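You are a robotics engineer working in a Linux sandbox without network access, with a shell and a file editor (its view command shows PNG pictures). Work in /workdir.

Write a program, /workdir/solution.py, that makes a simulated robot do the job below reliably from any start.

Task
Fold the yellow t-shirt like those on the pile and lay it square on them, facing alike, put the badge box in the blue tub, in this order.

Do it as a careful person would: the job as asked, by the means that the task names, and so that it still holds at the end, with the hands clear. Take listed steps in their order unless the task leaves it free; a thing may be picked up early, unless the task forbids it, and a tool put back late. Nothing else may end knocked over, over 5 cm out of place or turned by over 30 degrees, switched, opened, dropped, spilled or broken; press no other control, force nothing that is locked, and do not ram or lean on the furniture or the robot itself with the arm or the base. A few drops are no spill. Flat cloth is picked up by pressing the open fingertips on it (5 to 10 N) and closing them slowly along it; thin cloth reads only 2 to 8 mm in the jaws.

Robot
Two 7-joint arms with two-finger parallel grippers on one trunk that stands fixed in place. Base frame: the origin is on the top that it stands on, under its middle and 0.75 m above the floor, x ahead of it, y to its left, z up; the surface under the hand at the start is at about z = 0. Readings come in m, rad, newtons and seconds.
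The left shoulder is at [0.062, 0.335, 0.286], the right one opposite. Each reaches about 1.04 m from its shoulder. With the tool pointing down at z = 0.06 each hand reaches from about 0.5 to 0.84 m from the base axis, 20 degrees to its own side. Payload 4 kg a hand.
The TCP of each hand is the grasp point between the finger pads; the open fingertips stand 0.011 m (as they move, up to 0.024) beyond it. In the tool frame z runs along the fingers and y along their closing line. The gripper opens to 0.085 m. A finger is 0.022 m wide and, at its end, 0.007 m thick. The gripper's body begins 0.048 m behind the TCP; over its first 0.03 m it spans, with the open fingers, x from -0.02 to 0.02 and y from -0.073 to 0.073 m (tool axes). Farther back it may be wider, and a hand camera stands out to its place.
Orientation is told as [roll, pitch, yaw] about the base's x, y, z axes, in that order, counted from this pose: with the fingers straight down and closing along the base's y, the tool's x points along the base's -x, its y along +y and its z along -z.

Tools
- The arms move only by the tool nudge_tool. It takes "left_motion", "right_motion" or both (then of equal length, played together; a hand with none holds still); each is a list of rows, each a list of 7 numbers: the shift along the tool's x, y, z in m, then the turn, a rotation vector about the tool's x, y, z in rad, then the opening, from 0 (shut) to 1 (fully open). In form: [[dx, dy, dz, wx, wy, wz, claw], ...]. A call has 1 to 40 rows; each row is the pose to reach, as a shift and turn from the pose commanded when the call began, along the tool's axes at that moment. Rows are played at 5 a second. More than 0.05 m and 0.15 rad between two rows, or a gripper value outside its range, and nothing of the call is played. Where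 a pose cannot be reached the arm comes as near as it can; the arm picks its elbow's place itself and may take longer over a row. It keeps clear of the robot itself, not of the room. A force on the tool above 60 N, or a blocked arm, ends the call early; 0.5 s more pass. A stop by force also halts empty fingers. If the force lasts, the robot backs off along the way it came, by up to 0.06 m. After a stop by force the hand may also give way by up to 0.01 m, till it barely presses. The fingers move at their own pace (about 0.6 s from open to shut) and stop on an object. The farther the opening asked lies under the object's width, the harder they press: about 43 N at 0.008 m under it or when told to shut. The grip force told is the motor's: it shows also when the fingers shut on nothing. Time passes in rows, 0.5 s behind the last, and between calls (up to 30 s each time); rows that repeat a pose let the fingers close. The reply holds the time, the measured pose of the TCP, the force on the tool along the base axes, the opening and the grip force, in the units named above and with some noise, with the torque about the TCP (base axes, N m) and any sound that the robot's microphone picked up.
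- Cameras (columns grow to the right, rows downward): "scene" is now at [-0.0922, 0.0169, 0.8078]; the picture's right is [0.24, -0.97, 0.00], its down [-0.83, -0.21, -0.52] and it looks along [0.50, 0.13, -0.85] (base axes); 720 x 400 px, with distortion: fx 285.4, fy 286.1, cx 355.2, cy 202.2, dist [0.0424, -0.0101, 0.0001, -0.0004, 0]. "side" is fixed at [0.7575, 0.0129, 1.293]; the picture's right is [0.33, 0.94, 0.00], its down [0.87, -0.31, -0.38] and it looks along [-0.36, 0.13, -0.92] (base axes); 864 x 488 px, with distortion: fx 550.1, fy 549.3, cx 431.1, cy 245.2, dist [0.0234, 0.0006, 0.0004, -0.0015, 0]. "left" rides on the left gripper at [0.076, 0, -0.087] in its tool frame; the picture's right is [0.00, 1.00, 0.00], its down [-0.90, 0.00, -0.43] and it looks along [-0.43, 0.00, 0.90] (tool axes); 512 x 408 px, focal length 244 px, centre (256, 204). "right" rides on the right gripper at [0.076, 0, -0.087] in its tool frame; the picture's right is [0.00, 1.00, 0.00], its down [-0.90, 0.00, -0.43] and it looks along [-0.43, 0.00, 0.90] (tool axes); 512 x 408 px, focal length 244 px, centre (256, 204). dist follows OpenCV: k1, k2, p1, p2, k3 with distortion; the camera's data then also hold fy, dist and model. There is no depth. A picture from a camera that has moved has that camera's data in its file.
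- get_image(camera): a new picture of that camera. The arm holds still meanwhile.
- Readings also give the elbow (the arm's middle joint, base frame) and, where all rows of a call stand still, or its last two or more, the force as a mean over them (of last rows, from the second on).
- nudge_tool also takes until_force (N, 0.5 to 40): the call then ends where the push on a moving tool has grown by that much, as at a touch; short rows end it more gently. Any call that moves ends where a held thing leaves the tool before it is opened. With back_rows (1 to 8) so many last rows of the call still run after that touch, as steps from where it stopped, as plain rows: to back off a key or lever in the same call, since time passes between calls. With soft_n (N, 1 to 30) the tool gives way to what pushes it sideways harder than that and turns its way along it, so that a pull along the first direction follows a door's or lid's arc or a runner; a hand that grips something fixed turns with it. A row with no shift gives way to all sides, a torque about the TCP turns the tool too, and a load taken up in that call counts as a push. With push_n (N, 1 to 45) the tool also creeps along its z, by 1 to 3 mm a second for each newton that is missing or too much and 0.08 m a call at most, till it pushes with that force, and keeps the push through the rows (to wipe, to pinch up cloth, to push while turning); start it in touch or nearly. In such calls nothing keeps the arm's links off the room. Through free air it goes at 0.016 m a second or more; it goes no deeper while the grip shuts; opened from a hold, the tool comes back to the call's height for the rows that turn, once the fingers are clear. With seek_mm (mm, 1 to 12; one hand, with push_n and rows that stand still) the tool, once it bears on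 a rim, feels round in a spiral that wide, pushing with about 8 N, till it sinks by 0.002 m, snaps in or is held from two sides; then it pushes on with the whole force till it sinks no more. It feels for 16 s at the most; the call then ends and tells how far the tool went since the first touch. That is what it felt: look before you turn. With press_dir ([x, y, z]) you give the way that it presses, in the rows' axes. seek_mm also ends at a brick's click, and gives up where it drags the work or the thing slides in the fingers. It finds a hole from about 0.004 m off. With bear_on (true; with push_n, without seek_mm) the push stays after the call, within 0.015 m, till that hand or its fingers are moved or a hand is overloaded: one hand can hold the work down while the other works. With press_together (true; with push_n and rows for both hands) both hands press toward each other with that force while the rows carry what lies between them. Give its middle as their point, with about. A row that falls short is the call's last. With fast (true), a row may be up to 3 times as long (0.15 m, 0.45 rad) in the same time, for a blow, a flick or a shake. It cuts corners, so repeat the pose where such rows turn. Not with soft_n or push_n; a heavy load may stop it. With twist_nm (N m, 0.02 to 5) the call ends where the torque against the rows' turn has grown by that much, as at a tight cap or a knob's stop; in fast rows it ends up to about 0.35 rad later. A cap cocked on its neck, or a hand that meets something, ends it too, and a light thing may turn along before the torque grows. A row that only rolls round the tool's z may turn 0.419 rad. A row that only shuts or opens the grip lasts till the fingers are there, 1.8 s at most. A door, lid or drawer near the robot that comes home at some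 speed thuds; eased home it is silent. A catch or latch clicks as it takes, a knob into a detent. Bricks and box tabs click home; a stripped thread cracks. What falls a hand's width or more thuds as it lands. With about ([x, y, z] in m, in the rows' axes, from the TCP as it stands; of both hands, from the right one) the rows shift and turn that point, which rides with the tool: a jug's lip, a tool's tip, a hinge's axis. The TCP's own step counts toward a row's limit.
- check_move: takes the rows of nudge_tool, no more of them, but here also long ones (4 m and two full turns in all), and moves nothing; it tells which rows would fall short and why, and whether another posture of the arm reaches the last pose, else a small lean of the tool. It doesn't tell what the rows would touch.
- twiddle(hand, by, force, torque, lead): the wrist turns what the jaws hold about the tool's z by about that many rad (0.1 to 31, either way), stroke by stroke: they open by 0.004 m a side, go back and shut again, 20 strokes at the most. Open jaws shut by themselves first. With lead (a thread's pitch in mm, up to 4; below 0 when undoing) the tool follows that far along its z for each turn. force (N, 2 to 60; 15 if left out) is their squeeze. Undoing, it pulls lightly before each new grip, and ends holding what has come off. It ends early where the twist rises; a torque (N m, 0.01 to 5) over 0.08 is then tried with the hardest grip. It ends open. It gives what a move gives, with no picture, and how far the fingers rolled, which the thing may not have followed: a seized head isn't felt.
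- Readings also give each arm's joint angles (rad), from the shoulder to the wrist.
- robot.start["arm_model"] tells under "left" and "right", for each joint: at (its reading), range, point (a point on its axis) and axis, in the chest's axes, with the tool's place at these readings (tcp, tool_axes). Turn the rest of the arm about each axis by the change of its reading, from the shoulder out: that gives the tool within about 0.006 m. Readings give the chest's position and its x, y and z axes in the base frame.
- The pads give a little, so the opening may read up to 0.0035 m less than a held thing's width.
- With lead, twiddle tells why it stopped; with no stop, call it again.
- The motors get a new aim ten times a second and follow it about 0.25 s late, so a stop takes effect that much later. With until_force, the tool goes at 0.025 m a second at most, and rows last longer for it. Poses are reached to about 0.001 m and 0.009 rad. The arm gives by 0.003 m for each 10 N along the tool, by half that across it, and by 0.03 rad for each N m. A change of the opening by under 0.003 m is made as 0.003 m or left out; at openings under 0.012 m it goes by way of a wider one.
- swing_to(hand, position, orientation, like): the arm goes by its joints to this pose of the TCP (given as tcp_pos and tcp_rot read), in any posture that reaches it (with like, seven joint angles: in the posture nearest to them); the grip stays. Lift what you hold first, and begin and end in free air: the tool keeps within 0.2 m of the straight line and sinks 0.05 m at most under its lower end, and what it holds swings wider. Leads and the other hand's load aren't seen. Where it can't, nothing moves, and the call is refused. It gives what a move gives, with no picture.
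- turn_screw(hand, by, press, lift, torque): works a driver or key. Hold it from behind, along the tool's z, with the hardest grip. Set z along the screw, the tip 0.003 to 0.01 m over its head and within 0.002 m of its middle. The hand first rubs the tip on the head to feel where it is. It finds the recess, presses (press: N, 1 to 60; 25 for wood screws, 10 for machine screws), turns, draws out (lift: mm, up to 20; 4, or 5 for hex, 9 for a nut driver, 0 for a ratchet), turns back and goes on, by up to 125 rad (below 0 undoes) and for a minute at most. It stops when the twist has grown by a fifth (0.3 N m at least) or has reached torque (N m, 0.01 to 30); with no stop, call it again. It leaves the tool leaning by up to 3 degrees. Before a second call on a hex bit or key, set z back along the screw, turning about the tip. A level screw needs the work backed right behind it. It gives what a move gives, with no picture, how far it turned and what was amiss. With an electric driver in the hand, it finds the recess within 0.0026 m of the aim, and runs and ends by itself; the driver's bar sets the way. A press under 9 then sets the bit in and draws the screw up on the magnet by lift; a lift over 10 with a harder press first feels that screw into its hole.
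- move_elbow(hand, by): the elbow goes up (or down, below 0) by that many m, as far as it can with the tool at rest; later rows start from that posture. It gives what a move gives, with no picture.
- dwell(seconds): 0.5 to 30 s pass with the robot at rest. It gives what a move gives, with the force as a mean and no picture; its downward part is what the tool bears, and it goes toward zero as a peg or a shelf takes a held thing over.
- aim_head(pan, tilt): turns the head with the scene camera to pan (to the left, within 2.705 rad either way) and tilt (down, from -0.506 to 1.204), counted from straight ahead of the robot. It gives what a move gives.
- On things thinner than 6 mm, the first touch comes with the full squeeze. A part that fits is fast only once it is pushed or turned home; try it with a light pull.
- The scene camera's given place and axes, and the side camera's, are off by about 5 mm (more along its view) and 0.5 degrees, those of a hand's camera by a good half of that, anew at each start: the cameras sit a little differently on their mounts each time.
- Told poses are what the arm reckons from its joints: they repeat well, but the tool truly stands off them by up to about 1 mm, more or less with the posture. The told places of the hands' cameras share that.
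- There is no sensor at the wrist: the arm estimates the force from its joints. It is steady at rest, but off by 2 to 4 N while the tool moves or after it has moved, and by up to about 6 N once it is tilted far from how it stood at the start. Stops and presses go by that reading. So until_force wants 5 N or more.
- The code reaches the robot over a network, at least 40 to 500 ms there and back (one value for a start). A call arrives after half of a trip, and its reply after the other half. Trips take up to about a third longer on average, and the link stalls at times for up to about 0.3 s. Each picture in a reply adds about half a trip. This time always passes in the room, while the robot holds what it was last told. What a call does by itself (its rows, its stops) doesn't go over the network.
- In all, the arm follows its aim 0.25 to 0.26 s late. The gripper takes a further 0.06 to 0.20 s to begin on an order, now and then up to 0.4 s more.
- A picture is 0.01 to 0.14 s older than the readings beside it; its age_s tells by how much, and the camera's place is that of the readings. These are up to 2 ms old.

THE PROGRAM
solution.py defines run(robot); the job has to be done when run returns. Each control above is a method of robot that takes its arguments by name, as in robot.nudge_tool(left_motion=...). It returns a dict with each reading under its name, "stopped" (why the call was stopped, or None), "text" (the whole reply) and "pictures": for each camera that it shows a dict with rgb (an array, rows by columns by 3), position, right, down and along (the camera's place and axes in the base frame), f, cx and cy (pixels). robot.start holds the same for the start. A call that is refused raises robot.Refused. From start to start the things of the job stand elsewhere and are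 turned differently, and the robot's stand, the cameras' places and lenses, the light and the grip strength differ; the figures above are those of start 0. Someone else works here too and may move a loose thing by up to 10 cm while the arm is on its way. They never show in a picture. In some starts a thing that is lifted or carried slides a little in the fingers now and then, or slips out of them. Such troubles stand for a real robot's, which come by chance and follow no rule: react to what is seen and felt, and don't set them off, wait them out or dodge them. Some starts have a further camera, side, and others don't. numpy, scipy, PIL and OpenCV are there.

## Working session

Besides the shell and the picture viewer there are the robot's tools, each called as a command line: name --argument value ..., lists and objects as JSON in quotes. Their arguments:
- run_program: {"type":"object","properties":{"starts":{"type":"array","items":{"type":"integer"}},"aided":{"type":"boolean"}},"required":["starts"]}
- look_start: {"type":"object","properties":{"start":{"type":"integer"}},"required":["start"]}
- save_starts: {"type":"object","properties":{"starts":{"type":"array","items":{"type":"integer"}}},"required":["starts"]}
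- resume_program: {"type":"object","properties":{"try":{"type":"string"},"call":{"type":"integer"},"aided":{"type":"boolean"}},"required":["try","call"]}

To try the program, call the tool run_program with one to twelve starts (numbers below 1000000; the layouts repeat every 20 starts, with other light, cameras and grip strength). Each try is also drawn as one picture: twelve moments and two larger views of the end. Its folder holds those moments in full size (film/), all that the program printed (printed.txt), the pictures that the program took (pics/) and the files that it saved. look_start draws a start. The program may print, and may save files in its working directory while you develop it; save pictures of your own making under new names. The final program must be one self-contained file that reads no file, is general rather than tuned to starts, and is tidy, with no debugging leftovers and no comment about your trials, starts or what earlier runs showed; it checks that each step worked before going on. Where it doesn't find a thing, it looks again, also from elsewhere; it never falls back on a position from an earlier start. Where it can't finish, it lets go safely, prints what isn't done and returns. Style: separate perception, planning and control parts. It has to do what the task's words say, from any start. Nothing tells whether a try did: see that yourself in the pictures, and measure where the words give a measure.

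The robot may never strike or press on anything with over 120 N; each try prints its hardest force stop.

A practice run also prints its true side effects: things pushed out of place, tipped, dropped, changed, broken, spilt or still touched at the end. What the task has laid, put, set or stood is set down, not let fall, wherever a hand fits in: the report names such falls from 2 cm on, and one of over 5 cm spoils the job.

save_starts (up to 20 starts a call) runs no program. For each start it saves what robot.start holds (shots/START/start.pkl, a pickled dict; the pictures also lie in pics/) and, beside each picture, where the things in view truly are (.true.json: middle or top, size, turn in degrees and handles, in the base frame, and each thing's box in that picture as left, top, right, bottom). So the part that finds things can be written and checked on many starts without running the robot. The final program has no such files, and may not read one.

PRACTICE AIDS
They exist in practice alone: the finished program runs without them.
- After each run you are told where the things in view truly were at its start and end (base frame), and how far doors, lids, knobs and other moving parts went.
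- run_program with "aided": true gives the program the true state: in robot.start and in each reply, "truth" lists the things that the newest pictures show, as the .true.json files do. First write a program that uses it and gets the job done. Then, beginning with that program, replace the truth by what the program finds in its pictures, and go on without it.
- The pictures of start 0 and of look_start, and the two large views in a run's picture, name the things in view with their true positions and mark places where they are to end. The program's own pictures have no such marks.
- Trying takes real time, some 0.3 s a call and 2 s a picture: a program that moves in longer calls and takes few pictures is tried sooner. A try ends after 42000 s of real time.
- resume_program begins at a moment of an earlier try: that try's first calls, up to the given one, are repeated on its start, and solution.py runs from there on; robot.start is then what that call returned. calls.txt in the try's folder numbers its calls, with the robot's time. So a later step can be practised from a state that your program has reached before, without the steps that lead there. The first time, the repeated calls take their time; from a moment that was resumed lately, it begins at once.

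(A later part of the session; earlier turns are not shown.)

```bash
cd /workdir && cat src/b_perception.py
```

```text
# ================================================================ perception

CELL = 0.002
FOLDED_HEIGHT = 0.022           # of the fresh shirt above the pile
EDGE_DROP = 0.014               # the rounded edges of a folded shirt lie this far under its top


def yellowness(rgb):
    r, g, b = np.moveaxis(rgb, -1, 0)
    return (np.minimum(r, g) - b) / (np.maximum(r, g) + 10) * (g < 1.1 * r)


def is_yellow(rgb):
    return yellowness(rgb) > 0.3


def inkiness(rgb):
    """From 0 on plain yellow cloth to 1 on its print."""
    yellow = yellowness(rgb)
    return np.clip(1.3 - 1.5 * yellow / np.median(yellow[yellow > 0.3]), 0, 1) if (yellow > 0.3).any() else 0 * yellow


def is_red(rgb):
    r, g, b = np.moveaxis(rgb, -1, 0)
    return (r > 1.7 * g + 8) & (r > 1.6 * b + 8) & (g - b < 0.3 * (r - b))


def is_blue(rgb):
    r, g, b = np.moveaxis(rgb, -1, 0)
    return (b > 1.6 * r + 5) & (b > 1.15 * g)


def largest_patch(mask, least=1):
    """The largest connected patch of a mask; empty if it has fewer than `least` cells."""
    labels, count = ndimage.label(mask)
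    sizes = np.bincount(labels.ravel(), minlength=2)[1:]
    return labels == (1 + sizes.argmax() if count and sizes.max() >= least else -1)


class View:
    """A picture with its camera. `clear` tells the pixels that no limb hides.

    For a camera on a hand, `gap` is the opening of that hand's fingers.
    """

    def __init__(self, picture, limbs, gap=None):
        self.on_hand = gap is not None
        self.rgb = cv2.GaussianBlur(np.asarray(picture['rgb'], np.float32), (0, 0), 0.7)
        self.position = np.array(picture['position'], float)
        self.axes = np.array([picture['right'], picture['down'], picture['along']], float)
        self.focal = np.array([picture['f'], picture.get('fy', picture['f'])], float)
        self.centre = np.array([picture['cx'], picture['cy']], float)
        self.distortion = np.array(picture.get('dist', np.zeros(5)), float)
        height, width = self.rgb.shape[:2]
        pixels = np.dstack(np.meshgrid(np.arange(1.5, width, 4), np.arange(1.5, height, 4)))
        flat = cv2.undistortPoints(((pixels - self.centre) / self.focal).reshape(-1, 1, 2), np.eye(3), self.distortion)
        across, down = np.moveaxis(flat.reshape(pixels.shape), -1, 0)
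        rays = np.dstack([across, down, np.ones_like(down)]) @ self.axes
        rays /= np.linalg.norm(rays, axis=-1, keepdims=True)
        hidden = np.zeros(down.shape, bool)
        if self.on_hand:
            hidden = (down > 0.115) & ((abs(across) > 3.6 * gap - 0.03) | (down > 0.5))
        for a, b, radius in limbs:
            for offset in np.linspace(a, b, 12) - self.position:
                hidden |= rays @ offset > np.sqrt(max(offset @ offset - radius ** 2, 0))
        self.clear = cv2.resize(np.uint8(~hidden), (width, height), interpolation=cv2.INTER_NEAREST)

    def project(self, points):
        local = (np.asarray(points, float) - self.position) @ self.axes.T
        x, y = np.moveaxis(np.clip(local[..., :2] / np.maximum(local[..., 2:], 1e-6), -20, 20), -1, 0)
        k1, k2, p1, p2, k3 = self.distortion
        square = np.minimum(x * x + y * y, 3.5)
        gain = 1 + square * (k1 + square * (k2 + square * k3))
        return np.stack([x * gain + 2 * p1 * x * y + p2 * (square + 2 * x * x),
                         y * gain + 2 * p2 * x * y + p1 * (square + 2 * y * y)], -1) * self.focal + self.centre

    def sample(self, points, image=None):
        """The picture's colours, or another image's values, at a two-dimensional array of points."""
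        pixels = self.project(points).astype(np.float32)
        return cv2.remap(self.rgb if image is None else image, pixels, None, cv2.INTER_LINEAR)

    def sees(self, points):
        return self.sample(points, self.clear.astype(np.float32)) > 0.99

    def without(self, block):
        """The picture with a block blacked out."""
        corners = block.corners(0.012)
        rim = np.linspace(corners, np.roll(corners, 1, 0), 20).reshape(-1, 2)
        points = np.vstack([at_height(rim, z) for z in (block.foot, block.top + 0.012)])
        points = points[(points - self.position) @ self.axes[2] > 0.05]
        if len(points) < 3:
            return self.rgb
        hull = cv2.convexHull(np.rint(self.project(points)).astype(np.int32))
        return cv2.fillPoly(self.rgb.copy(), [hull], (0, 0, 0))


# ---------------------------------------------------------------- rigid things

def find_block(view, colour, size, foot, zone):
    """Fit a block's silhouette to the largest patch of a colour within a zone of the table, or None."""
    points = grid(*zone, CELL)
    tops = at_height(points, foot + size[2])
    coloured = colour(view.sample(tops)) & view.sees(tops)
    closed = ndimage.binary_fill_holes(ndimage.binary_closing(np.pad(coloured, 6), iterations=5))[6:-6, 6:-6]
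    patch = largest_patch(ndimage.binary_opening(closed, iterations=5), 0.3 * size[0] * size[1] / CELL ** 2)
    if not patch.any():
        return None
    patch = ndimage.binary_dilation(patch, iterations=3) & coloured
    hull = cv2.convexHull(points[patch].astype(np.float32))[:, 0]
    normals = direction(np.arange(0, 360, 5)).T
    extents = (hull @ normals.T).max(0) + CELL / 2

    def misfit(p):
        rays = Block(*p[:3], size, foot).vertices() - view.position
        seen = view.position[:2] + rays[:, :2] * (foot + size[2] - view.position[2]) / rays[:, 2:]
        return (seen @ normals.T).max(0) - p[3] - extents     # p[3] allows for blur and round corners

    best = min((least_squares(misfit, [*hull.mean(0), angle, 0], loss='soft_l1', f_scale=0.002, x_scale='jac')
                for angle in (-60, 0, 60)), key=lambda result: result.cost)
    found = Block(*best.x[:2], wrap(best.x[2], 180), size, foot)
    whole = view.sees(at_height(found.corners(0.004), found.top)[None]).all()
    return found if whole and np.median(abs(best.fun)) < 0.004 and abs(best.x[3]) < 0.09 * size[0] else None


def find_rim(view, size, near, reach, angles):
    """The rectangular rim near a point along which the picture gets darker inward, or None."""
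    cell = 0.003 if size[0] > 0.2 else 0.0015
    extent = reach + norm(size[:2]) / 2 + 0.01
    points = at_height(grid(near - extent, near + extent, cell), size[2])
    shade = np.log(view.sample(points).max(-1) + 10)
    slopes = [ndimage.gaussian_filter(shade, 1.0, order=order) for order in ((1, 0), (0, 1))]
    usable = ndimage.binary_erosion(view.sees(points), iterations=3) & ~ndimage.binary_dilation(
        is_red(view.sample(points)) | is_yellow(view.sample(points)), iterations=3)
    steps = np.arange(-reach, reach + 1e-9, cell)
    first = int(round((extent - reach) / cell))
    best = (0.0, None)
    for angle in angles:
        corners = Block(0, 0, angle, size).corners(-cell)
        scores = []
        for a, b in zip(corners, np.roll(corners, -1, 0)):
            outward = unit(a + b)
            slope = (slopes[0] * outward[0] + slopes[1] * outward[1]) * usable
            edge = np.maximum(slope / (abs(slope) + 0.06), -0.1)
            cells = np.rint(np.linspace(0.88 * a + 0.12 * b, 0.12 * a + 0.88 * b, 20) / cell).astype(int) + first
            scores.append(np.mean([edge[i:i + len(steps), j:j + len(steps)] for i, j in cells], 0))
        score = np.mean(scores, 0)
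        i, j = np.unravel_index(score.argmax(), score.shape)
        if score[i, j] > best[0]:
            best = (score[i, j], Block(near[0] + steps[i], near[1] + steps[j], angle, size))
    return best[1] if best[0] > 0.3 else None


def find_pile(view, zone, top):
    """The rectangle round the folded shirts, with its first axis from the collar to the fold, or None."""
    points = grid(*zone, CELL)
    edges = at_height(points, top - EDGE_DROP)
    yellow = ndimage.binary_opening(is_yellow(view.sample(edges)) & view.sees(edges), iterations=3)
    patch = ndimage.binary_fill_holes(largest_patch(yellow, 0.04 / CELL ** 2))
    if not patch.any():
        return None
    centre, sides, angle = cv2.minAreaRect(points[patch].astype(np.float32))
    pile = Block(*centre, angle + 90 * (sides[1] > sides[0]), (max(sides) + CELL, min(sides) + CELL, top))
    whole = view.sees(at_height(pile.corners(0.004), top - EDGE_DROP)[None]).all()
    marks = find_marks(view, pile)
    if not whole or marks is None or patch.sum() * CELL ** 2 < 0.8 * sides[0] * sides[1]:
        return None
    lettering, stripe = pile.local(marks)
    return Block(*centre, wrap(pile.angle + 180 * (stripe[0] < lettering[0])), pile.size)


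def find_marks(view, pile):
    """The middles of the topmost print and of the red stripe under its lettering, or None."""
    points = pile.world(grid(-0.36 * pile.size[:2], 0.36 * pile.size[:2], CELL))
    colours = view.sample(at_height(points, pile.top))
    ink = ndimage.binary_opening(~is_yellow(colours))
    stripe = largest_patch(colours[..., 0] > 1.9 * colours[..., 1], 10)
    return np.array([points[ink].mean(0), points[stripe].mean(0)]) if ink.any() and stripe.any() else None


def read_print(view, pile):
    """The ink on the pile's topmost shirt, over the cells of PRINT_ZONE."""
    return inkiness(view.sample(at_height(collar_place(pile).world(grid(*PRINT_ZONE, CELL)), pile.top)))


# ---------------------------------------------------------------- the hanging shirt

def hanging_cloth(view, grip, pile):
    """The points that look like cloth on the upright plane through a grip that faces the camera."""
    across = direction(heading(grip - view.position) + 90)
    plane = grid((-0.25, 0.04), (0.25, grip[2]), 0.003)
    points = np.dstack([grip[:2] + plane[..., :1] * across, plane[..., 1]])
    return points[largest_patch(ndimage.binary_opening(is_yellow(view.sample(points, view.without(pile)))), 60)]


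def lowest_part(cloth, rise):
    """The middle of the lowest lobe of hanging cloth, `rise` above its end."""
    end = cloth[cloth[:, 2] < cloth[:, 2].min() + 0.004].mean(0)
    level = cloth[abs(cloth[:, 2] - end[2] - rise) < 0.004]
    apart = np.linalg.norm(level - end, axis=1)
    return level[apart < apart.min() + 0.012].mean(0)


def hanging_tip(level_view, head_view, grip, pile, rise, depth):
    """Where to grip the lowest lobe, `rise` above its end, or None.

    A level view gives the line to it and the head a stretch of that line. The point of this stretch
    is taken that is nearest to `depth` beyond the plumb line of the grip.
    """
    cloth = hanging_cloth(level_view, grip, pile)
    if not len(cloth):
        return None
    spot = lowest_part(cloth, rise)
    sight = unit(spot - level_view.position)
    depths = np.arange(-0.14, 0.14, 0.002)
    colours = head_view.without(pile)
    for slack in (0.0, 0.01, 0.025):
        hits = is_yellow(head_view.sample(spot + np.outer(depths, sight)[None] + (0, 0, slack), colours))
        stretch = depths[largest_patch(hits[0], 4)]
        if len(stretch):
            margin = min(0.024, np.ptp(stretch) / 2)
            return spot + sight * np.clip(depth, stretch[0] + margin, stretch[-1] - margin)
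    return None


def shows_print(view, stance):
    """Whether a shirt that hangs from its shoulders at a stance has its print toward a camera."""
    plane = grid((-0.1, -0.3), (0.1, -0.03), 0.003)
    points = np.dstack([stance[:2] + plane[..., :1] * direction(stance[3]), stance[2] + plane[..., 1]])
    yellow = is_yellow(view.sample(points))
    ink = ndimage.binary_fill_holes(yellow) & ~yellow & view.sees(points)
    return ink.sum() * 0.003 ** 2 > 0.001


# ---------------------------------------------------------------- the lying shirt

class Cloth:
    """The shirt as seen from above, each spot taken from the best view of it; `pile` is left out."""

    def __init__(self, views, pile, height=0.004):
        self.points = grid(*TABLE, CELL)
        points = at_height(self.points, height)
        colours = np.zeros(points.shape, np.float32)
        coarseness = np.full(points.shape[:2], np.inf)
        for view in views:
            distance = np.linalg.norm(points - view.position, axis=-1) * (1 if view.on_hand else 10)
            better = view.sees(points) & (distance < coarseness)
            colours[better] = view.sample(points, view.without(pile) if pile else None)[better]
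            coarseness[better] = distance[better]
        self.seen = np.isfinite(coarseness)
        yellow = ndimage.binary_opening(is_yellow(colours), iterations=2)
        self.mask = ndimage.binary_fill_holes(largest_patch(yellow, 0.004 / CELL ** 2))
        self.area = self.mask.sum() * CELL ** 2
        bare = np.pad(self.seen & ~self.mask, 1)
        self.outside_by = CELL * (ndimage.distance_transform_edt(~self.mask)
                                  - ndimage.distance_transform_edt(~bare)[1:-1, 1:-1])
        self.ink = np.float32(inkiness(colours) * (self.mask & self.seen & (self.outside_by < -0.01)))

    @staticmethod
    def _read(layer, points):
        cells = (np.atleast_2d(points) - TABLE[0]) / CELL
        return ndimage.map_coordinates(layer, np.moveaxis(cells, -1, 0), output=float, order=1, mode='nearest')

    def distance(self, points):
        """How far points lie outside the cloth; negative on it."""
        return self._read(self.outside_by, points)

    def thickest_spot(self):
        return self.points.reshape(-1, 2)[ndimage.distance_transform_edt(self.mask).argmax()]

    def edge(self, point, outward, reach=0.06):
        """Where the cloth ends on the way outward through a point."""
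        line = point + np.outer(np.arange(reach, -reach, -0.001), outward)
        return line[np.argmax(np.r_[self.distance(line)[:-1] < 0, True])]

    def find_neck(self):
        """The shirt's place by the outline of its neck and shoulders, or None."""
        line = top_edge(np.linspace(-0.13, 0.13, 27))

        def misfits(origins, angle):
            on, under = (origins[..., None, :] + Place(0, 0, angle).world(part - top_edge(0.0))
                         for part in (line, line[::3] + (0, 0.03)))
            return np.concatenate([self.distance(on), np.maximum(self.distance(under) + 0.015, 0),
                                   0.02 * (1 - self._read(self.seen.view(np.uint8), on))], -1)

        rim = self.points[self.mask & (self.outside_by > -1.5 * CELL)][::2]
        if not len(rim):
            return None
        angles = np.arange(0, 360, 5)
        costs = np.array([np.linalg.norm(misfits(rim, angle), axis=-1) for angle in angles])
        best = min((least_squares(lambda p: misfits(p[:2], p[2]), [*rim[costs[i].argmin()], angles[i]],
                                  x_scale=(1, 1, 500)) for i in costs.min(1).argsort()[:8]), key=lambda fit: fit.cost)
        self.neck_misfit = norm(best.fun) / np.sqrt(len(line))
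        return Place(*Place(*best.x).world(-top_edge(0.0)), wrap(best.x[2])) if self.neck_misfit < 0.0035 else None

    def find_hem(self, toward):
        """The shirt's place by its hem, which is the cloth's end toward some heading, or None."""
        points = self.points[self.mask]
        if not len(points):
            return None
        left, right = (points[(points @ direction(toward + turn)).argmax()] for turn in (45, -45))
        if not 0.8 < norm(right - left) / (2 * HALF_WIDTH) < 1.1:
            return None
        rough = Place(*(left + right) / 2, heading(right - left))
        left, right = (self.edge(rough.world((u, 0)), rough.axes[1], 0.04) for u in (-0.16, 0.16))
        hem = Place(*(left + right) / 2, heading(right - left))
        return Place(*hem.world((0, -SHIRT_LENGTH)), hem.angle) if abs(wrap(hem.angle + 90 - toward)) < 25 else None

    def find_print(self, ink):
        """The shirt's place by its print, whose ink is given, or None."""
        middle = PRINT_ZONE.mean(0)
        cells = grid(*PRINT_ZONE, CELL) - middle
        centred = np.float32(ink - ink.mean())

        def peak(angle):
            turn = cv2.getRotationMatrix2D(tuple((np.array(ink.shape[::-1]) - 1) / 2), float(angle), 1.0)
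            scores = cv2.filter2D(self.ink, -1, cv2.warpAffine(centred, turn, ink.shape[::-1]))
            return scores.max(), *self.points.reshape(-1, 2)[scores.argmax()], angle

        def unlikeness(p):
            seen = self._read(self.ink, Place(*p).world(cells))
            return 1 - unit((seen - seen.mean()).ravel()) @ unit(centred.ravel())

        start = np.array(max(map(peak, range(0, 360, 8)))[1:])
        best = minimize(unlikeness, start, method='Nelder-Mead',
                        options={'initial_simplex': start + np.vstack([np.zeros(3), np.diag([0.004, 0.004, 3])]),
                                 'xatol': 0.1, 'fatol': 1e-4})
        self.print_misfit = best.fun
        return Place(*Place(*best.x).world(-middle), wrap(best.x[2])) if best.fun < 0.5 else None


def fold_misfits(cloth, place, length):
    """By how much the cloth reaches beyond the line of the cross fold, on both sides of the chest."""
    return np.array([place.local(cloth.edge(place.world((u, length)), place.axes[1], 0.1))[1] - length
                     for u in (-0.12, 0.12)])


def is_halved(cloth, place, pile):
    """Whether the shirt lies with its chest flat and its cross fold where the pile's shirts have theirs."""
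    length = pile.size[0]
    chest = place.world(grid((-0.15, 0.055), (0.15, length - 0.03), 0.01))
    return (abs(fold_misfits(cloth, place, length) - 0.004).max() < 0.021 and abs(wrap(place.angle)) < 25
            and (cloth.distance(chest) < 0).mean() > 0.98)


def creased_area(view, place, pile):
    """The area well inside the pile's outline that shows a crease or an edge, print and collar aside."""
    points = pile.world(grid(-pile.size[:2] / 2, pile.size[:2] / 2, CELL))
    colours = view.sample(at_height(points, pile.top + FOLDED_HEIGHT))
    u, v = np.moveaxis(place.local(points), -1, 0)
    plain = (abs(u) > np.where(v < 0.125, 0.1, 0.088)) | (v > 0.28)
    slope = ndimage.gaussian_gradient_magnitude(np.log(colours[..., :2].sum(-1) + 10), 2) / CELL
    return (plain & pile.covers(points, -0.024) & (v > 0.07) & (slope > 22)).sum() * CELL ** 2


def overhang(cloth, pile):
    """How far cloth reaches beyond the pile's outline."""
    broad = ndimage.binary_opening(cloth.mask, iterations=5)
    return (abs(pile.local(cloth.points[largest_patch(broad)])) - pile.size[:2] / 2).max(initial=0)


def lies_square(view, cloth, place, pile):
    """Whether the shirt on the pile is smooth, has its print over the pile's and does not stick out."""
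    target, middle = collar_place(pile), PRINT_ZONE.mean(0)
    offset = abs(target.local(place.world(middle)) - middle).max()
    return (offset < 0.018 and abs(wrap(place.angle - target.angle)) < 6 and overhang(cloth, pile) < 0.02
            and creased_area(view, place, pile) < 0.0006)
```

```bash
cd /workdir && cat src/c_planning.py src/d_control.py
```

```text
# ================================================================ planning
# A waypoint holds the place of the shut fingertips, the azimuth that the fingers point to, their
# dip below level, their roll, and the gap between the jaws. With no roll the jaws close along a
# level line and the camera is on top or on the far side. Yaw is where the camera's side points
# when the tool is set upright; the jaws close across it.

PINCH_GAP = 0.045
DEEP_PINCH_GAP = 0.07           # gathers a ridge tall enough to take the layer underneath along
EDGE_GRIP = 0.018               # how far inside the cloth's edge a finger's middle is set
ELBOWS_OUT = 40.0               # how far the tools lean apart when one hand is behind the other
HANGING_SKEW = 0.008            # how far the halved shirt's far side hangs toward the collar
TRAILING = 35.0                 # how far they lean over while they tuck a flap under


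def tool_axes(azimuth, dip, roll):
    a, d = np.radians([azimuth, dip])
    z = np.array([np.cos(d) * np.cos(a), np.cos(d) * np.sin(a), -np.sin(d)])
    x = np.array([np.sin(d) * np.cos(a), np.sin(d) * np.sin(a), np.cos(d)])
    return np.stack([x, np.cross(z, x), z], 1) @ Rotation.from_rotvec([0, 0, np.radians(roll)]).as_matrix()


def tip_shortfall(gap):
    """How far the fingertips stand back from their shut place at this gap."""
    return float(np.interp(gap, [0.013, 0.029, 0.042, 0.059, 0.072, 0.085], [0, 0.0004, 0.002, 0.005, 0.0083, 0.013]))


def outward(hand, point):
    return heading(np.asarray(point)[:2] - SHOULDER[hand][:2])


def steepest_dip(hand, point, azimuth, lean=125.0, wish=90.0):
    """The dip nearest to a wish that keeps the wrist in easy reach, and by how much that fails."""
    dips = np.arange(90 - lean, 90.1 + min(lean, 35), 0.5)
    d = np.radians(dips)
    fingers = np.c_[np.outer(np.cos(d), direction(azimuth)), -np.sin(d)]
    wrists = np.asarray(point) - WRIST_TO_TIP * fingers - SHOULDER[hand]
    reach = np.linalg.norm(wrists, axis=1)
    level = np.linalg.norm(wrists[:, :2], axis=1)
    at_wrist = np.arccos(np.clip((reach ** 2 + FOREARM ** 2 - UPPER_ARM ** 2) / (2 * reach * FOREARM), -1, 1))
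    slope = np.arctan2(wrists[:, 2], level) - at_wrist
    forearms = np.c_[wrists[:, :2] * (np.cos(slope) / level)[:, None], np.sin(slope)]
    bend = np.degrees(np.arccos(np.clip((forearms * fingers).sum(1), -1, 1)))
    excess = (np.maximum(np.maximum(reach - WRIST_REACH[1], WRIST_REACH[0] - reach), 0)
              + 0.0035 * np.maximum(bend - WRIST_BEND, 0))
    best = np.argmin(excess * 1e5 + abs(dips - wish))
    return float(dips[best]), float(excess[best])


def upright(hand, point, yaw=None, gap=0.0, aside=0.0):
    """The waypoint at a point with the tool as upright as the arm allows.

    With `aside`, up to 1, the tool leans toward the arm's own side, to leave room for the other arm.
    """
    azimuth = outward(hand, point)
    azimuth += aside * (-90 * SIDE[hand] - azimuth) / 2
    roll = 0.0 if yaw is None else np.clip(azimuth - yaw, -WRIST_ROLL, WRIST_ROLL)
    return np.array([*point, azimuth, steepest_dip(hand, point, azimuth, wish=90 - aside * ELBOWS_OUT)[0], roll, gap])


def shifted(waypoint, by=(0, 0, 0), gap=None):
    return np.r_[waypoint[:3] + by, waypoint[3:6], waypoint[6] if gap is None else gap]


def leaning(waypoint, azimuth, lean, share):
    """The waypoint with its fingers turned some share of the way to a lean toward an azimuth."""
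    if not share:
        return waypoint
    level = (1 - share) * tool_axes(*waypoint[3:6])[:2, 2] + share * np.sin(np.radians(lean)) * direction(azimuth)
    return np.r_[waypoint[:3], heading(level), np.degrees(np.arccos(norm(level))),
                 waypoint[5] + heading(level) - waypoint[3], waypoint[6]]


def easy_yaw(hand, point, yaw, turn=0.0):
    """Of a yaw and its opposite, the one that needs less roll halfway through a coming turn."""
    easiest = outward(hand, point) - turn / 2
    return easiest + wrap(yaw - easiest, 180)


def viewpoint(hand, point, height, yaw=None):
    """The waypoint at a height from which a hand's camera has a point of the table in full sight."""
    def miss(spot):
        waypoint = upright(hand, at_height(spot, height), yaw)
        axes = tool_axes(*waypoint[3:6])
        camera, sight = waypoint[:3] + axes @ CAMERA, axes @ SIGHT
        cramped = max(0.29 - norm(spot - SHOULDER[hand][:2]), 0)
        return norm(point - (camera - sight * camera[2] / sight[2])[:2]) + 10 * cramped

    best = np.asarray(point, float)
    for step in (0.08, 0.08, 0.04, 0.02, 0.01):
        best = min(best + grid((-step, -step), (1.5 * step, 1.5 * step), step).reshape(-1, 2), key=miss)
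    return upright(hand, at_height(best, height), yaw, OPEN)


def touching(hand, point, yaw, gap):
    """The waypoint with both open fingertips just on a level point, as near to a yaw as reach allows."""
    for turn in sorted(range(-90, 91, 10), key=abs):
        azimuth = easy_yaw(hand, point, yaw + turn)
        dip, excess = steepest_dip(hand, point, azimuth, lean=25.0)
        if excess < 0.008:
            fingers = tool_axes(azimuth, dip, 0)[:, 2]
            edge = (0, 0, FINGER_WIDTH / 2 * abs(np.cos(np.radians(dip))))
            return np.array([*(point + tip_shortfall(gap) * fingers + edge), azimuth, dip, azimuth - yaw - turn, gap])
    raise Trouble('a spot on the table is out of reach')


def resample(keys, rows, calm):
    """One key a row along straight legs. `calm` rows are averaged, so hanging cloth does not swing."""
    times = np.r_[0, np.cumsum(rows)]
    count = max(1, int(np.ceil(times[-1] - 1e-6)))
    track = np.array([np.interp(np.linspace(0, times[-1], count + 1)[1:], times, column) for column in keys.T]).T
    padded = np.vstack([keys[:1]] * (calm - 1) + [track] + [keys[-1:]] * (calm - 1))
    return np.array([padded[i:i + calm].mean(0) for i in range(count + calm - 1)])


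class Hold:
    """Two hands that keep a line of cloth taut.

    A stance is the line's middle and its heading from the right hand to the left one. A fifth number,
    up to 1, makes the fingers point to the left of that line. `twist` is each tool's yaw from the heading.
    """

    def __init__(self, waypoints):
        left, right = waypoints['left'], waypoints['right']
        self.stance = np.r_[(left[:3] + right[:3]) / 2, wrap(heading(left - right) - 90) + 90]
        self.span = norm((left - right)[:2])
        self.twist = {hand: waypoints[hand][3] - waypoints[hand][5] - self.stance[3] for hand in HANDS}

    def waypoints(self, stance):
        *middle, line, trail = np.r_[stance, 0][:5]
        half = np.r_[direction(line), 0] * self.span / 2
        aside = direction(line)[0] ** 2 * min(middle[2] / 0.3, 1)
        return {hand: leaning(upright(hand, middle + SIDE[hand] * half, line + self.twist[hand], 0.0, aside),
                              line + 90, TRAILING, trail) for hand in HANDS}

    def tracks(self, stances, speed, calm):
        keys = np.array([np.r_[stance, 0][:5] for stance in (self.stance, *stances)])
        steps = np.diff(keys, axis=0)
        travel = np.linalg.norm(steps[:, :3], axis=1) + abs(np.radians(steps[:, 3])) * max(self.span / 2, 0.25)
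        rows = [self.waypoints(stance) for stance in resample(keys, travel / (speed * ROW_TIME) + 1e-6, calm)]
        return {hand: np.array([row[hand] for row in rows]) for hand in HANDS}


def hanging_pose(hand, z):
    """Where one hand holds the shirt up, in sight of the head and in reach of the other hand."""
    point, azimuth = (0.60, 0.08 * SIDE[hand], z), -45.0 * SIDE[hand]
    return np.array([*point, azimuth, steepest_dip(hand, point, azimuth)[0], 0.0, 0.0])


def reaching_in(hand, point, back, gap):
    """The level pose, camera down and some way back from a point, in which a hand takes hanging cloth."""
    azimuth = -65.0 * SIDE[hand]
    return np.array([*(point - back * np.r_[direction(azimuth), 0]), azimuth, 0.0, -180.0 * SIDE[hand], gap])


def wheel(start, end, riser):
    """Legs that turn the line between two grips over, without slack or strain; `riser` goes up."""
    sinker = OTHER[riser]
    lines = [pose[riser][:3] - pose[sinker][:3] for pose in (start, end)]
    angles = [np.arctan2(line[1] * SIDE[riser], -line[2]) for line in lines]
    legs = []
    for share in np.linspace(0, 1, 5)[1:]:
        leg = {hand: start[hand] + share * (end[hand] - start[hand]) for hand in HANDS}
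        middle = (leg[riser][:3] + leg[sinker][:3]) / 2
        angle = np.interp(share, (0, 1), angles)
        half = np.interp(share, (0, 1), [norm(line[1:]) / 2 for line in lines])
        for hand, sign in ((riser, 1), (sinker, -1)):
            leg[hand][1:3] = middle[1:] + sign * half * np.array([np.sin(angle) * SIDE[riser], -np.cos(angle)])
            leg[hand][4] = min(leg[hand][4], steepest_dip(hand, leg[hand][:3], leg[hand][3])[0])
        legs.append(leg)
    return legs


def shoulder_spots(cloth, place):
    """Where to pinch the shoulders: as far apart as their edges lie flat and free."""
    spots = []
    for side in (1, -1):
        edge = top_edge(side * np.arange(0.1, 0.23, 0.005))
        flat = edge[np.cumprod(abs(cloth.distance(place.world(edge))) < 0.01) > 0]
        u = side * max(abs(flat[:, 0]).max(initial=0) - 0.035, 0.11)
        spots.append(cloth.edge(place.world(top_edge(u)), -place.axes[1], 0.02)
                     + (EDGE_GRIP + PINCH_GAP / 2) * place.axes[1])
    return spots


def seam_spots(cloth, place, v):
    """Where to pinch the side seams at some v."""
    return [cloth.edge(place.world((side * HALF_WIDTH, v)), side * place.axes[0], 0.09) - side * EDGE_GRIP * place.axes[0]
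            for side in (1, -1)]


def fold_line_pinches(spots, goal):
    """For each hand its spot and yaw, to gather a ridge along the line between two spots.

    `goal` is the heading that the hold is going to have.
    """
    right, left = sorted(spots, key=lambda spot: spot[1])
    line = heading(left - right)
    return {hand: (spot, easy_yaw(hand, spot, line, goal - line)) for hand, spot in (('left', left), ('right', right))}


def zigzag(pile, grips):
    """Stances that let the half-folded shirt down on the pile with both sides tucked under.

    `grips` are the two pinches in the shirt's own coordinates. The long side hangs lowest: its sleeve
    lands first and is laid out to the pile's edge, then the hands come back over it.
    """
    target = collar_place(pile)
    u, v = np.mean(grips, 0) - (DEEP_PINCH_GAP / 2, 0)      # of the cloth at the fingertips
    edge = pile.size[1] / 2
    landing, hanging = HALF_SPAN - 2 * edge, u + HALF_SPAN
    path = [(landing, hanging + 0.05, 0), (landing, hanging + 0.02, 0), (-edge - 0.01, u + edge - 0.022, 0),
            (0.0, u, 1), (u - 0.01, 0.03, 1), (u, 0.022, 1)]
    return [np.r_[target.world((across, v + HANGING_SKEW * (1 - trail))), pile.top + height,
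                  wrap(pile.angle - 90) + 90, trail] for across, height, trail in path]

# ================================================================ control

class Rig:
    """Both arms and the head, driven through waypoints."""

    def __init__(self, robot):
        self.robot = robot
        self.state = robot.start
        self.now = {}
        for hand in HANDS:
            self.now[hand] = np.array([0, 0, 0, 0, 90, 180, min(self.gap(hand), OPEN)], float)
            self._adopt_measured(hand)

    def _order(self, control, **arguments):
        try:
            self.state = control(**arguments)
        except self.robot.Refused as refusal:
            raise Trouble(f'the robot refused a move ({refusal})') from refusal

    def gap(self, hand):
        return float(self.state[hand + '_width'])

    def holds_cloth(self, hand):
        return self.now[hand][6] == 0 and self.gap(hand) > 0.0003

    def force(self, hand):
        return np.array(self.state[hand + '_force'], float)

    def tip(self, hand):
        return self.now[hand][:3].copy()

    def _measured(self, hand):
        axes = Rotation.from_euler('xyz', self.state[hand + '_tcp_rot']).as_matrix() @ FINGERS_DOWN
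        return np.array(self.state[hand + '_tcp_pos']) + TIP * axes[:, 2], axes

    def _adopt_measured(self, hand):
        tip, axes = self._measured(hand)
        guess = self.now[hand][3:6].copy()

        def misfit(angles):
            return np.r_[Rotation.from_matrix(axes.T @ tool_axes(*angles)).as_rotvec(), 5e-4 * (angles - guess)]

        self.now[hand] = np.r_[tip, least_squares(misfit, guess).x, self.now[hand][6]]

    def swing(self, hand, waypoint):
        """Go to a waypoint by the joints, into the posture with the elbow up."""
        axes = tool_axes(*waypoint[3:6])
        self._order(self.robot.swing_to, hand=hand, position=(waypoint[:3] - TIP * axes[:, 2]).tolist(),
                    orientation=Rotation.from_matrix(axes @ FINGERS_DOWN).as_euler('xyz').tolist(),
                    like=[-float(np.radians(waypoint[3])) * SIDE[hand], 0.3, 0.0, 1.5, 0.0, 1.3, 0.0])
        self.now[hand] = np.r_[waypoint[:6], self.now[hand][6]]
        self._adopt_measured(hand)

    def unwind(self, hand, waypoint):
        """Swing to a waypoint, or to one near it if the robot finds no way there."""
        for shift in ((0, 0, 0), (0, 0, -0.06), (-0.06, 0, -0.03), (-0.03, -0.08, -0.03)):
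            try:
                return self.swing(hand, upright(hand, waypoint[:3] + shift))
            except Trouble as trouble:
                print(f'Trying again: {trouble}.')
        raise Trouble(f'the {hand} arm cannot be unwound')

    def settle(self, goals):
        """Go to waypoints with empty hands, and straighten an arm that has wound itself up."""
        self.hop(goals)
        for hand, waypoint in goals.items():
            joints = self.state[hand + '_joint angles']
            if joints[1] < -0.1 or max(abs(joints[2]), abs(joints[4])) > 1.3:
                self.unwind(hand, waypoint)
                self.hop({hand: waypoint})

    def _rows(self, hand, track):
        """Rows for nudge_tool, and whether they are too long for plain rows."""
        track = np.vstack([self.now[hand], track])
        axes = np.array([tool_axes(*waypoint[3:6]) for waypoint in track])
        tcps = track[:, :3] - TIP * axes[:, :, 2]
        turns = Rotation.from_matrix(axes[0].T @ axes)
        too_long = (np.linalg.norm(np.diff(tcps, axis=0), axis=1).max() > 0.049
                    or (turns[:-1].inv() * turns[1:]).magnitude().max() > 0.145)
        rows = np.c_[(tcps - tcps[0]) @ axes[0], turns.as_rotvec(), np.clip(track[:, 6] / OPEN, 0, 1)]
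        return rows[1:].tolist(), bool(too_long)

    def _split_sharp_turns(self, tracks):
        """The tracks with rows put in wherever one row would turn a tool too far."""
        full = {hand: np.vstack([self.now[hand], track]) for hand, track in tracks.items()}
        turns = [Rotation.from_matrix([tool_axes(*waypoint[3:6]) for waypoint in track]) for track in full.values()]
        parts = np.ceil(np.max([(r[:-1].inv() * r[1:]).magnitude() for r in turns], 0) / 0.36 + 1e-9)
        return {hand: resample(track, parts, 1) for hand, track in full.items()}

    def play(self, tracks, **options):
        """Play one waypoint a row; tell whether the hands arrived. Options go to nudge_tool."""
        tracks = self._split_sharp_turns(tracks)
        for first in range(0, len(next(iter(tracks.values()))), 40):
            arguments = dict(options)
            for hand, track in tracks.items():
                arguments[hand + '_motion'], too_long = self._rows(hand, track[first:first + 40])
                if too_long:
                    arguments['fast'] = True
            self._order(self.robot.nudge_tool, **arguments)
            arrived = not self.state['stopped']
            for hand, track in tracks.items():
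                self.now[hand] = track[first:first + 40][-1].copy()
                tip, axes = self._measured(hand)
                askew = Rotation.from_matrix(axes.T @ tool_axes(*self.now[hand][3:6])).magnitude()
                arrived = arrived and norm(tip - self.tip(hand)) < 0.015 and askew < 0.08
            for hand in tracks:
                astray = norm(self._measured(hand)[0] - self.tip(hand)) > 0.003 and norm(self.force(hand)) < 4
                if options or astray or not arrived:
                    self._adopt_measured(hand)
            if not arrived:
                return False
        return True

    def try_move(self, *legs, speed=0.4, calm=1, **options):
        """Play legs in turn. A leg maps hands to waypoints and may set its 'speed' and least 'rows'."""
        hands = [hand for hand in HANDS if any(hand in leg for leg in legs)]
        keys, rows = [np.array([self.now[hand] for hand in hands])], []
        for leg in legs:
            keys.append(np.array([leg.get(hand, last) for hand, last in zip(hands, keys[-1])]))
            step = keys[-1] - keys[-2]
            turn = abs(np.c_[step[:, 3:6], step[:, 3] - step[:, 5]]).max()
            travel = np.linalg.norm(step[:, :3], axis=1).max() / (leg.get('speed', speed) * ROW_TIME)
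            rows.append(np.ceil(max(leg.get('rows', 1), travel, turn / 16) - 1e-6))
        track = resample(np.reshape(keys, (len(keys), -1)), rows, calm)
        return self.play({hand: track[:, 7 * i:7 * i + 7] for i, hand in enumerate(hands)}, **options)

    def move(self, *legs, **options):
        if not self.try_move(*legs, **options):
            raise Trouble('an arm did not get to its place')

    def hop(self, goals, *legs, clearance=0.11):
        """Go to waypoints by way of a safe height, then play further legs."""
        def raised(waypoints):
            return {hand: shifted(waypoints[hand], (0, 0, max(clearance - waypoints[hand][2], 0))) for hand in goals}

        route = [leg for leg, end in ((raised(self.now), self.now), (raised(goals), goals))
                 if any(end[hand][2] < clearance - 0.005 for hand in goals)]
        self.move(*route, goals, *legs)

    def carry(self, hold, *stances, speed=0.3, calm=6):
        """Take a two-handed hold through stances, easing in from the tools' present poses."""
        tracks = hold.tracks(stances, speed, calm)
        for hand, track in tracks.items():
            fade = np.linspace(1, 0, min(len(track), 8) + 1)[1:, None]
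            track[:len(fade), :6] += fade * (self.now[hand] - hold.waypoints(hold.stance)[hand])[:6]
        hold.stance = np.array(stances[-1], float)
        for _ in range(3):
            if self.play(tracks):
                return
            if not all(self.holds_cloth(hand) and norm(self.force(hand)) < 15 for hand in HANDS):
                break
            reached = sum(np.linalg.norm(tracks[hand][:, :3] - self.tip(hand), axis=1) for hand in HANDS).argmin()
            tracks = {hand: track[min(reached + 1, len(track) - 1):] for hand, track in tracks.items()}
        raise Trouble('the hands did not get to their place with the shirt')

    def withdraw(self):
        """Take the open hands up and aside."""
        self.hop({hand: upright(hand, (0.42, 0.35 * SIDE[hand], 0.35), gap=OPEN) for hand in HANDS})

    def _limbs(self, camera):
        """Capsules round the parts of the arms that may stand in a camera's way."""
        limbs = []
        for hand in HANDS:
            if hand != camera:
                tip, axes = self._measured(hand)
                elbow, wrist = np.array(self.state[hand + '_elbow']), tip - WRIST_TO_TIP * axes[:, 2]
                palm = tip - 0.11 * axes[:, 2]
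                limbs += [(at_height(SHOULDER[hand], 0), SHOULDER[hand], 0.06), (SHOULDER[hand], elbow, 0.075),
                          (elbow, wrist, 0.07), (wrist, palm, 0.06), (palm, palm + 0.08 * axes[:, 0], 0.06),
                          (palm, tip - 0.02 * axes[:, 2], 0.04 + self.gap(hand) / 2)]
        return limbs

    def look(self, camera):
        picture = self.robot.get_image(camera=camera)['pictures'][camera]
        return View(picture, self._limbs(camera), self.gap(camera) if camera in HANDS else None)

    def aim_head(self, point):
        offset = np.asarray(point, float) - HEAD
        self._order(self.robot.aim_head, pan=float(np.arctan2(offset[1], offset[0])),
                    tilt=float(np.arctan2(-offset[2], norm(offset[:2]))))
```

```bash
cd /workdir && cat src/e_desk.py
```

```text
# ================================================================ the job: the rigid things

LEFT_ZONE = np.array([[0.1, 0.3], [0.76, 0.94]])    # where the pile, the box and the tub are sought
RIGHT_ZONE = np.array([[0.2, -0.45], [0.6, 0.05]])  # where the basket's middle is sought
BASKET_ASIDE = -0.375           # y of the basket's middle while the shirt is spread out
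PILE_NEAR = 0.325               # y of the pile's middle where both hands reach over it
FREE_UP_TO = 0.40               # y up to which the table is needed for the shirt
OTHER_LOOKS = (((0.0, 0.0), 0.0), ((0.03, -0.06), 0.08), ((-0.06, 0.05), 0.08), ((0.0, -0.12), 0.14))


class Desk:
    """Finds the rigid things, makes room among them, puts them back and moves the box."""

    def __init__(self, rig):
        self.rig = rig
        self.pile = self.basket = self.box = self.tray = self.tub = None
        self.homes = {}
        self.ink = None                 # the print on the pile's topmost shirt
        self.shirt_end = TABLE[0, 1]    # y up to which yellow cloth is not the pile's

    # ---------------------------------------------------------------- finding

    def search(self, hand, name, point, height, finder, yaw=0.0):
        for shift, rise in OTHER_LOOKS:
            self.rig.hop({hand: viewpoint(hand, np.add(point, shift), height + rise, yaw)})
            found = finder(self.rig.look(hand))
            if found is not None:
                return found
        raise Trouble(f'the {name} is not to be seen')

    def find_pile(self, near, top):
        zone = (np.maximum(near - (0.3, 0.25), (0.0, self.shirt_end)), np.minimum(near + (0.3, 0.25), TABLE[1] + 0.02))
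        self.pile = self.search('left', 'pile', near, 0.4, lambda view: find_pile(view, zone, top), 90.0)
        return self.pile

    def find_basket(self):
        middle = RIGHT_ZONE.mean(0)
        self.basket = self.search('right', 'basket', self.basket.origin if self.basket else middle, 0.42,
                                  lambda view: find_rim(view, BASKET, middle, 0.25, np.arange(-40, 41, 2)))
        return self.basket

    def find_small_thing(self, name, last, colour, size, foot):
        """Find the box or the tub from close by; if it is not known yet, from afar first."""
        def finder(view):
            return find_block(view, colour, size, foot, LEFT_ZONE)

        last = last or self.search('left', name, LEFT_ZONE.mean(0) + (0.17, 0), 0.36, finder)
        return self.search('left', name, last.origin, 0.2, finder)

    def find_box(self):
        self.box = self.find_small_thing('badge box', self.box, is_red, BOX, FLOOR_THICKNESS)
        return self.box

    def find_tub(self):
        self.tub = self.find_small_thing('blue tub', self.tub, is_blue, TUB, 0.0)
        return self.tub

    def find_tray(self):
        near = (self.tray or self.box).origin
        self.tray = self.search('left', 'tray', near, 0.22,
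                                lambda view: find_rim(view, TRAY, near, 0.11, np.arange(-90, 90, 4)))
        return self.tray

    def survey(self):
        """Find everything, and feel how high the pile is."""
        self.rig.unwind('right', viewpoint('right', RIGHT_ZONE.mean(0), 0.42))
        self.rig.unwind('left', viewpoint('left', LEFT_ZONE.mean(0) + (0.17, 0), 0.36))
        self.rig.aim_head((0.55, 0.085, 0.07))
        self.find_tub()
        self.find_box()
        self.find_tray()
        pile = self.find_pile(LEFT_ZONE.mean(0) + (-0.04, 0.1), 0.04)
        above = upright('left', at_height(pile.origin, pile.top + 0.04), 0.0)
        self.rig.hop({'left': above})
        self.rig.try_move({'left': shifted(above, (0, 0, -0.07))}, speed=0.025, until_force=6)
        self.homes['pile'] = self.find_pile(pile.origin, self.rig.tip('left')[2]).origin.copy()
        self.ink = read_print(self.rig.look('left'), self.pile)

    # ---------------------------------------------------------------- sliding

    def push(self, hand, x, start, end, z, yaw):
        """Push along y with both open fingertips."""
        down, there = (upright(hand, (x, y, z - tip_shortfall(OPEN)), yaw, OPEN) for y in (start, end))
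        back = shifted(there, (0, 0.012 * np.sign(start - end), 0))
        self.rig.hop({hand: shifted(down, (0, 0, 0.08))}, clearance=0.18)
        self.rig.try_move({hand: down}, speed=0.025, until_force=8)
        if self.rig.tip(hand)[2] < down[2] + 0.003:
            self.rig.move({hand: down}, {hand: there, 'speed': 0.1}, {hand: back}, {hand: shifted(back, (0, 0, 0.18))})

    def slide_basket(self, y):
        """Push the basket's left wall from outside or inside till its middle is at y."""
        for _ in range(4):
            basket = self.find_basket()
            self.homes.setdefault('basket', basket.origin.copy())
            if abs(basket.origin[1] - y) < 0.022:
                return
            side = np.sign(basket.origin[1] - y)
            wall = basket.origin[1] + BASKET[1] / 2
            end = y + BASKET[1] / 2 + side * (FINGER_WIDTH / 2 + 0.002)
            self.push('right', basket.origin[0], wall + side * 0.035, end, 0.016, 90.0)
            basket.origin[1] = y
        raise Trouble('the basket does not slide')

    def slide_board(self, y):
        """Push the board under the pile till its middle is at y."""
        for _ in range(4):
            x, now = self.find_pile(self.pile.origin, self.pile.top).origin
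            if abs(now - y) < 0.035:
                return
            side = np.sign(now - y)
            edge = side * (BOARD[1] + FINGER_WIDTH) / 2
            self.push('left', x, now + edge + side * 0.025, y + edge, 0.0015, 90.0 * side)
            self.pile.origin[1] += y - now
        raise Trouble('the board does not slide')

    def send_board_home(self):
        if abs(self.pile.origin[1] - self.homes['pile'][1]) > 0.05:
            self.slide_board(self.homes['pile'][1])

    def slide_tray(self, goal):
        """Drag the tray to a point by the box that stands in it."""
        for _ in range(4):
            tray = self.find_tray()
            self.homes.setdefault('tray', tray.origin.copy())
            if norm(tray.origin - goal) < 0.015:
                return
            self.grip_box()
            if not tray.covers(self.box.origin, -0.02):
                self.set_box_down(tray)
            grip = self.rig.now['left']
            play = 0.011 * unit(goal - tray.origin)
            ends = [upright('left', at_height(point, grip[2]), grip[3] - grip[5], grip[6]) for point in (goal + play, goal)]
            self.rig.move(*({'left': end} for end in ends), speed=0.06)
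            self.let_box_go()
            tray.origin, self.box.origin = goal, goal
        raise Trouble('the tray does not slide')

    def make_room(self):
        corners = np.vstack([self.tray.corners(), self.box.corners()])
        board_end = Block(*self.pile.origin, self.pile.angle, BOARD).corners()[:, 0].max()
        if corners[:, 0].min() < board_end + 0.01 or corners[:, 1].min() < FREE_UP_TO:
            extent = np.ptp(self.tray.corners(), axis=0) / 2
            self.slide_tray(np.array([max(self.tray.origin[0], board_end + 0.025 + extent[0]),
                                      self.tub.corners()[:, 1].min() - 0.012 - extent[1]]))
        self.slide_basket(BASKET_ASIDE)

    def put_back(self):
        self.rig.withdraw()
        self.slide_board(self.homes['pile'][1])
        self.slide_basket(self.homes['basket'][1])
        if 'tray' in self.homes:
            self.slide_tray(self.homes['tray'])

    def let_go(self):
        """Stand the box on whatever is under it, if it is in the hand, and lift the hands."""
        if self.holds_box():
            self.rig.try_move({'left': shifted(self.rig.now['left'], (0, 0, -0.07))}, speed=0.02, until_force=6)
            self.let_box_go()
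        self.rig.withdraw()

    # ---------------------------------------------------------------- the box

    def holds_box(self):
        gap = self.rig.gap('left')
        return abs(gap - BOX[1]) < 0.007 and self.rig.state['left_grip_force'] > 5

    def grip_box(self):
        for _ in range(5):
            box = self.find_box()
            yaw = easy_yaw('left', box.origin, box.angle)
            above, down = (upright('left', at_height(box.origin, z), yaw, OPEN) for z in (box.top + 0.02, 0.014))
            self.rig.hop({'left': above})
            again = find_block(self.rig.look('left'), is_red, BOX, FLOOR_THICKNESS, LEFT_ZONE)
            if again is None or norm(again.origin - box.origin) > 0.01:
                continue
            if self.rig.try_move({'left': down}, speed=0.025, until_force=8):
                self.rig.move({'left': shifted(down, gap=BOX[1] - 0.004), 'rows': 4}, {'rows': 2})
                if self.holds_box():
                    return
            self.let_box_go()
        raise Trouble('the badge box cannot be gripped')

    def set_box_down(self, vessel):
        """Carry the box low over the rims and lower it into the tray or the tub till it stands."""
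        grip = self.rig.now['left'].copy()
        over = upright('left', at_height(vessel.origin, grip[2] + TUB[2] + 0.008),
                       easy_yaw('left', vessel.origin, vessel.angle), grip[6])
        self.rig.move({'left': shifted(grip, (0, 0, over[2] - grip[2]))}, {'left': over}, speed=0.12)
        if not self.holds_box():
            raise Trouble('the badge box slipped out')
        self.rig.try_move({'left': shifted(over, (0, 0, grip[2] - over[2] - 0.008))}, speed=0.02, until_force=6)
        if self.rig.tip('left')[2] > grip[2] + 0.02:
            self.rig.hop({'left': shifted(grip, (0, 0, 0.01))}, {'left': grip, 'speed': 0.03}, clearance=over[2])
            raise Trouble('the badge box did not go in')
        self.box.origin = vessel.origin.copy()

    def let_box_go(self):
        loose = shifted(self.rig.now['left'], gap=max(self.rig.gap('left'), BOX[1] + 0.014))
        self.rig.move({'left': loose}, {'rows': 2}, {'left': shifted(loose, (0, 0, 0.09)), 'speed': 0.15})

    def put_box_in_tub(self):
        for _ in range(4):
            tub = self.find_tub()
            if tub.covers(self.find_box().origin, -0.015):
                return
            self.grip_box()
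            try:
                self.set_box_down(tub)
            except Trouble as trouble:
                print(f'Trying again: {trouble}.')
            self.let_box_go()
        raise Trouble('the badge box does not stay in the tub')
```

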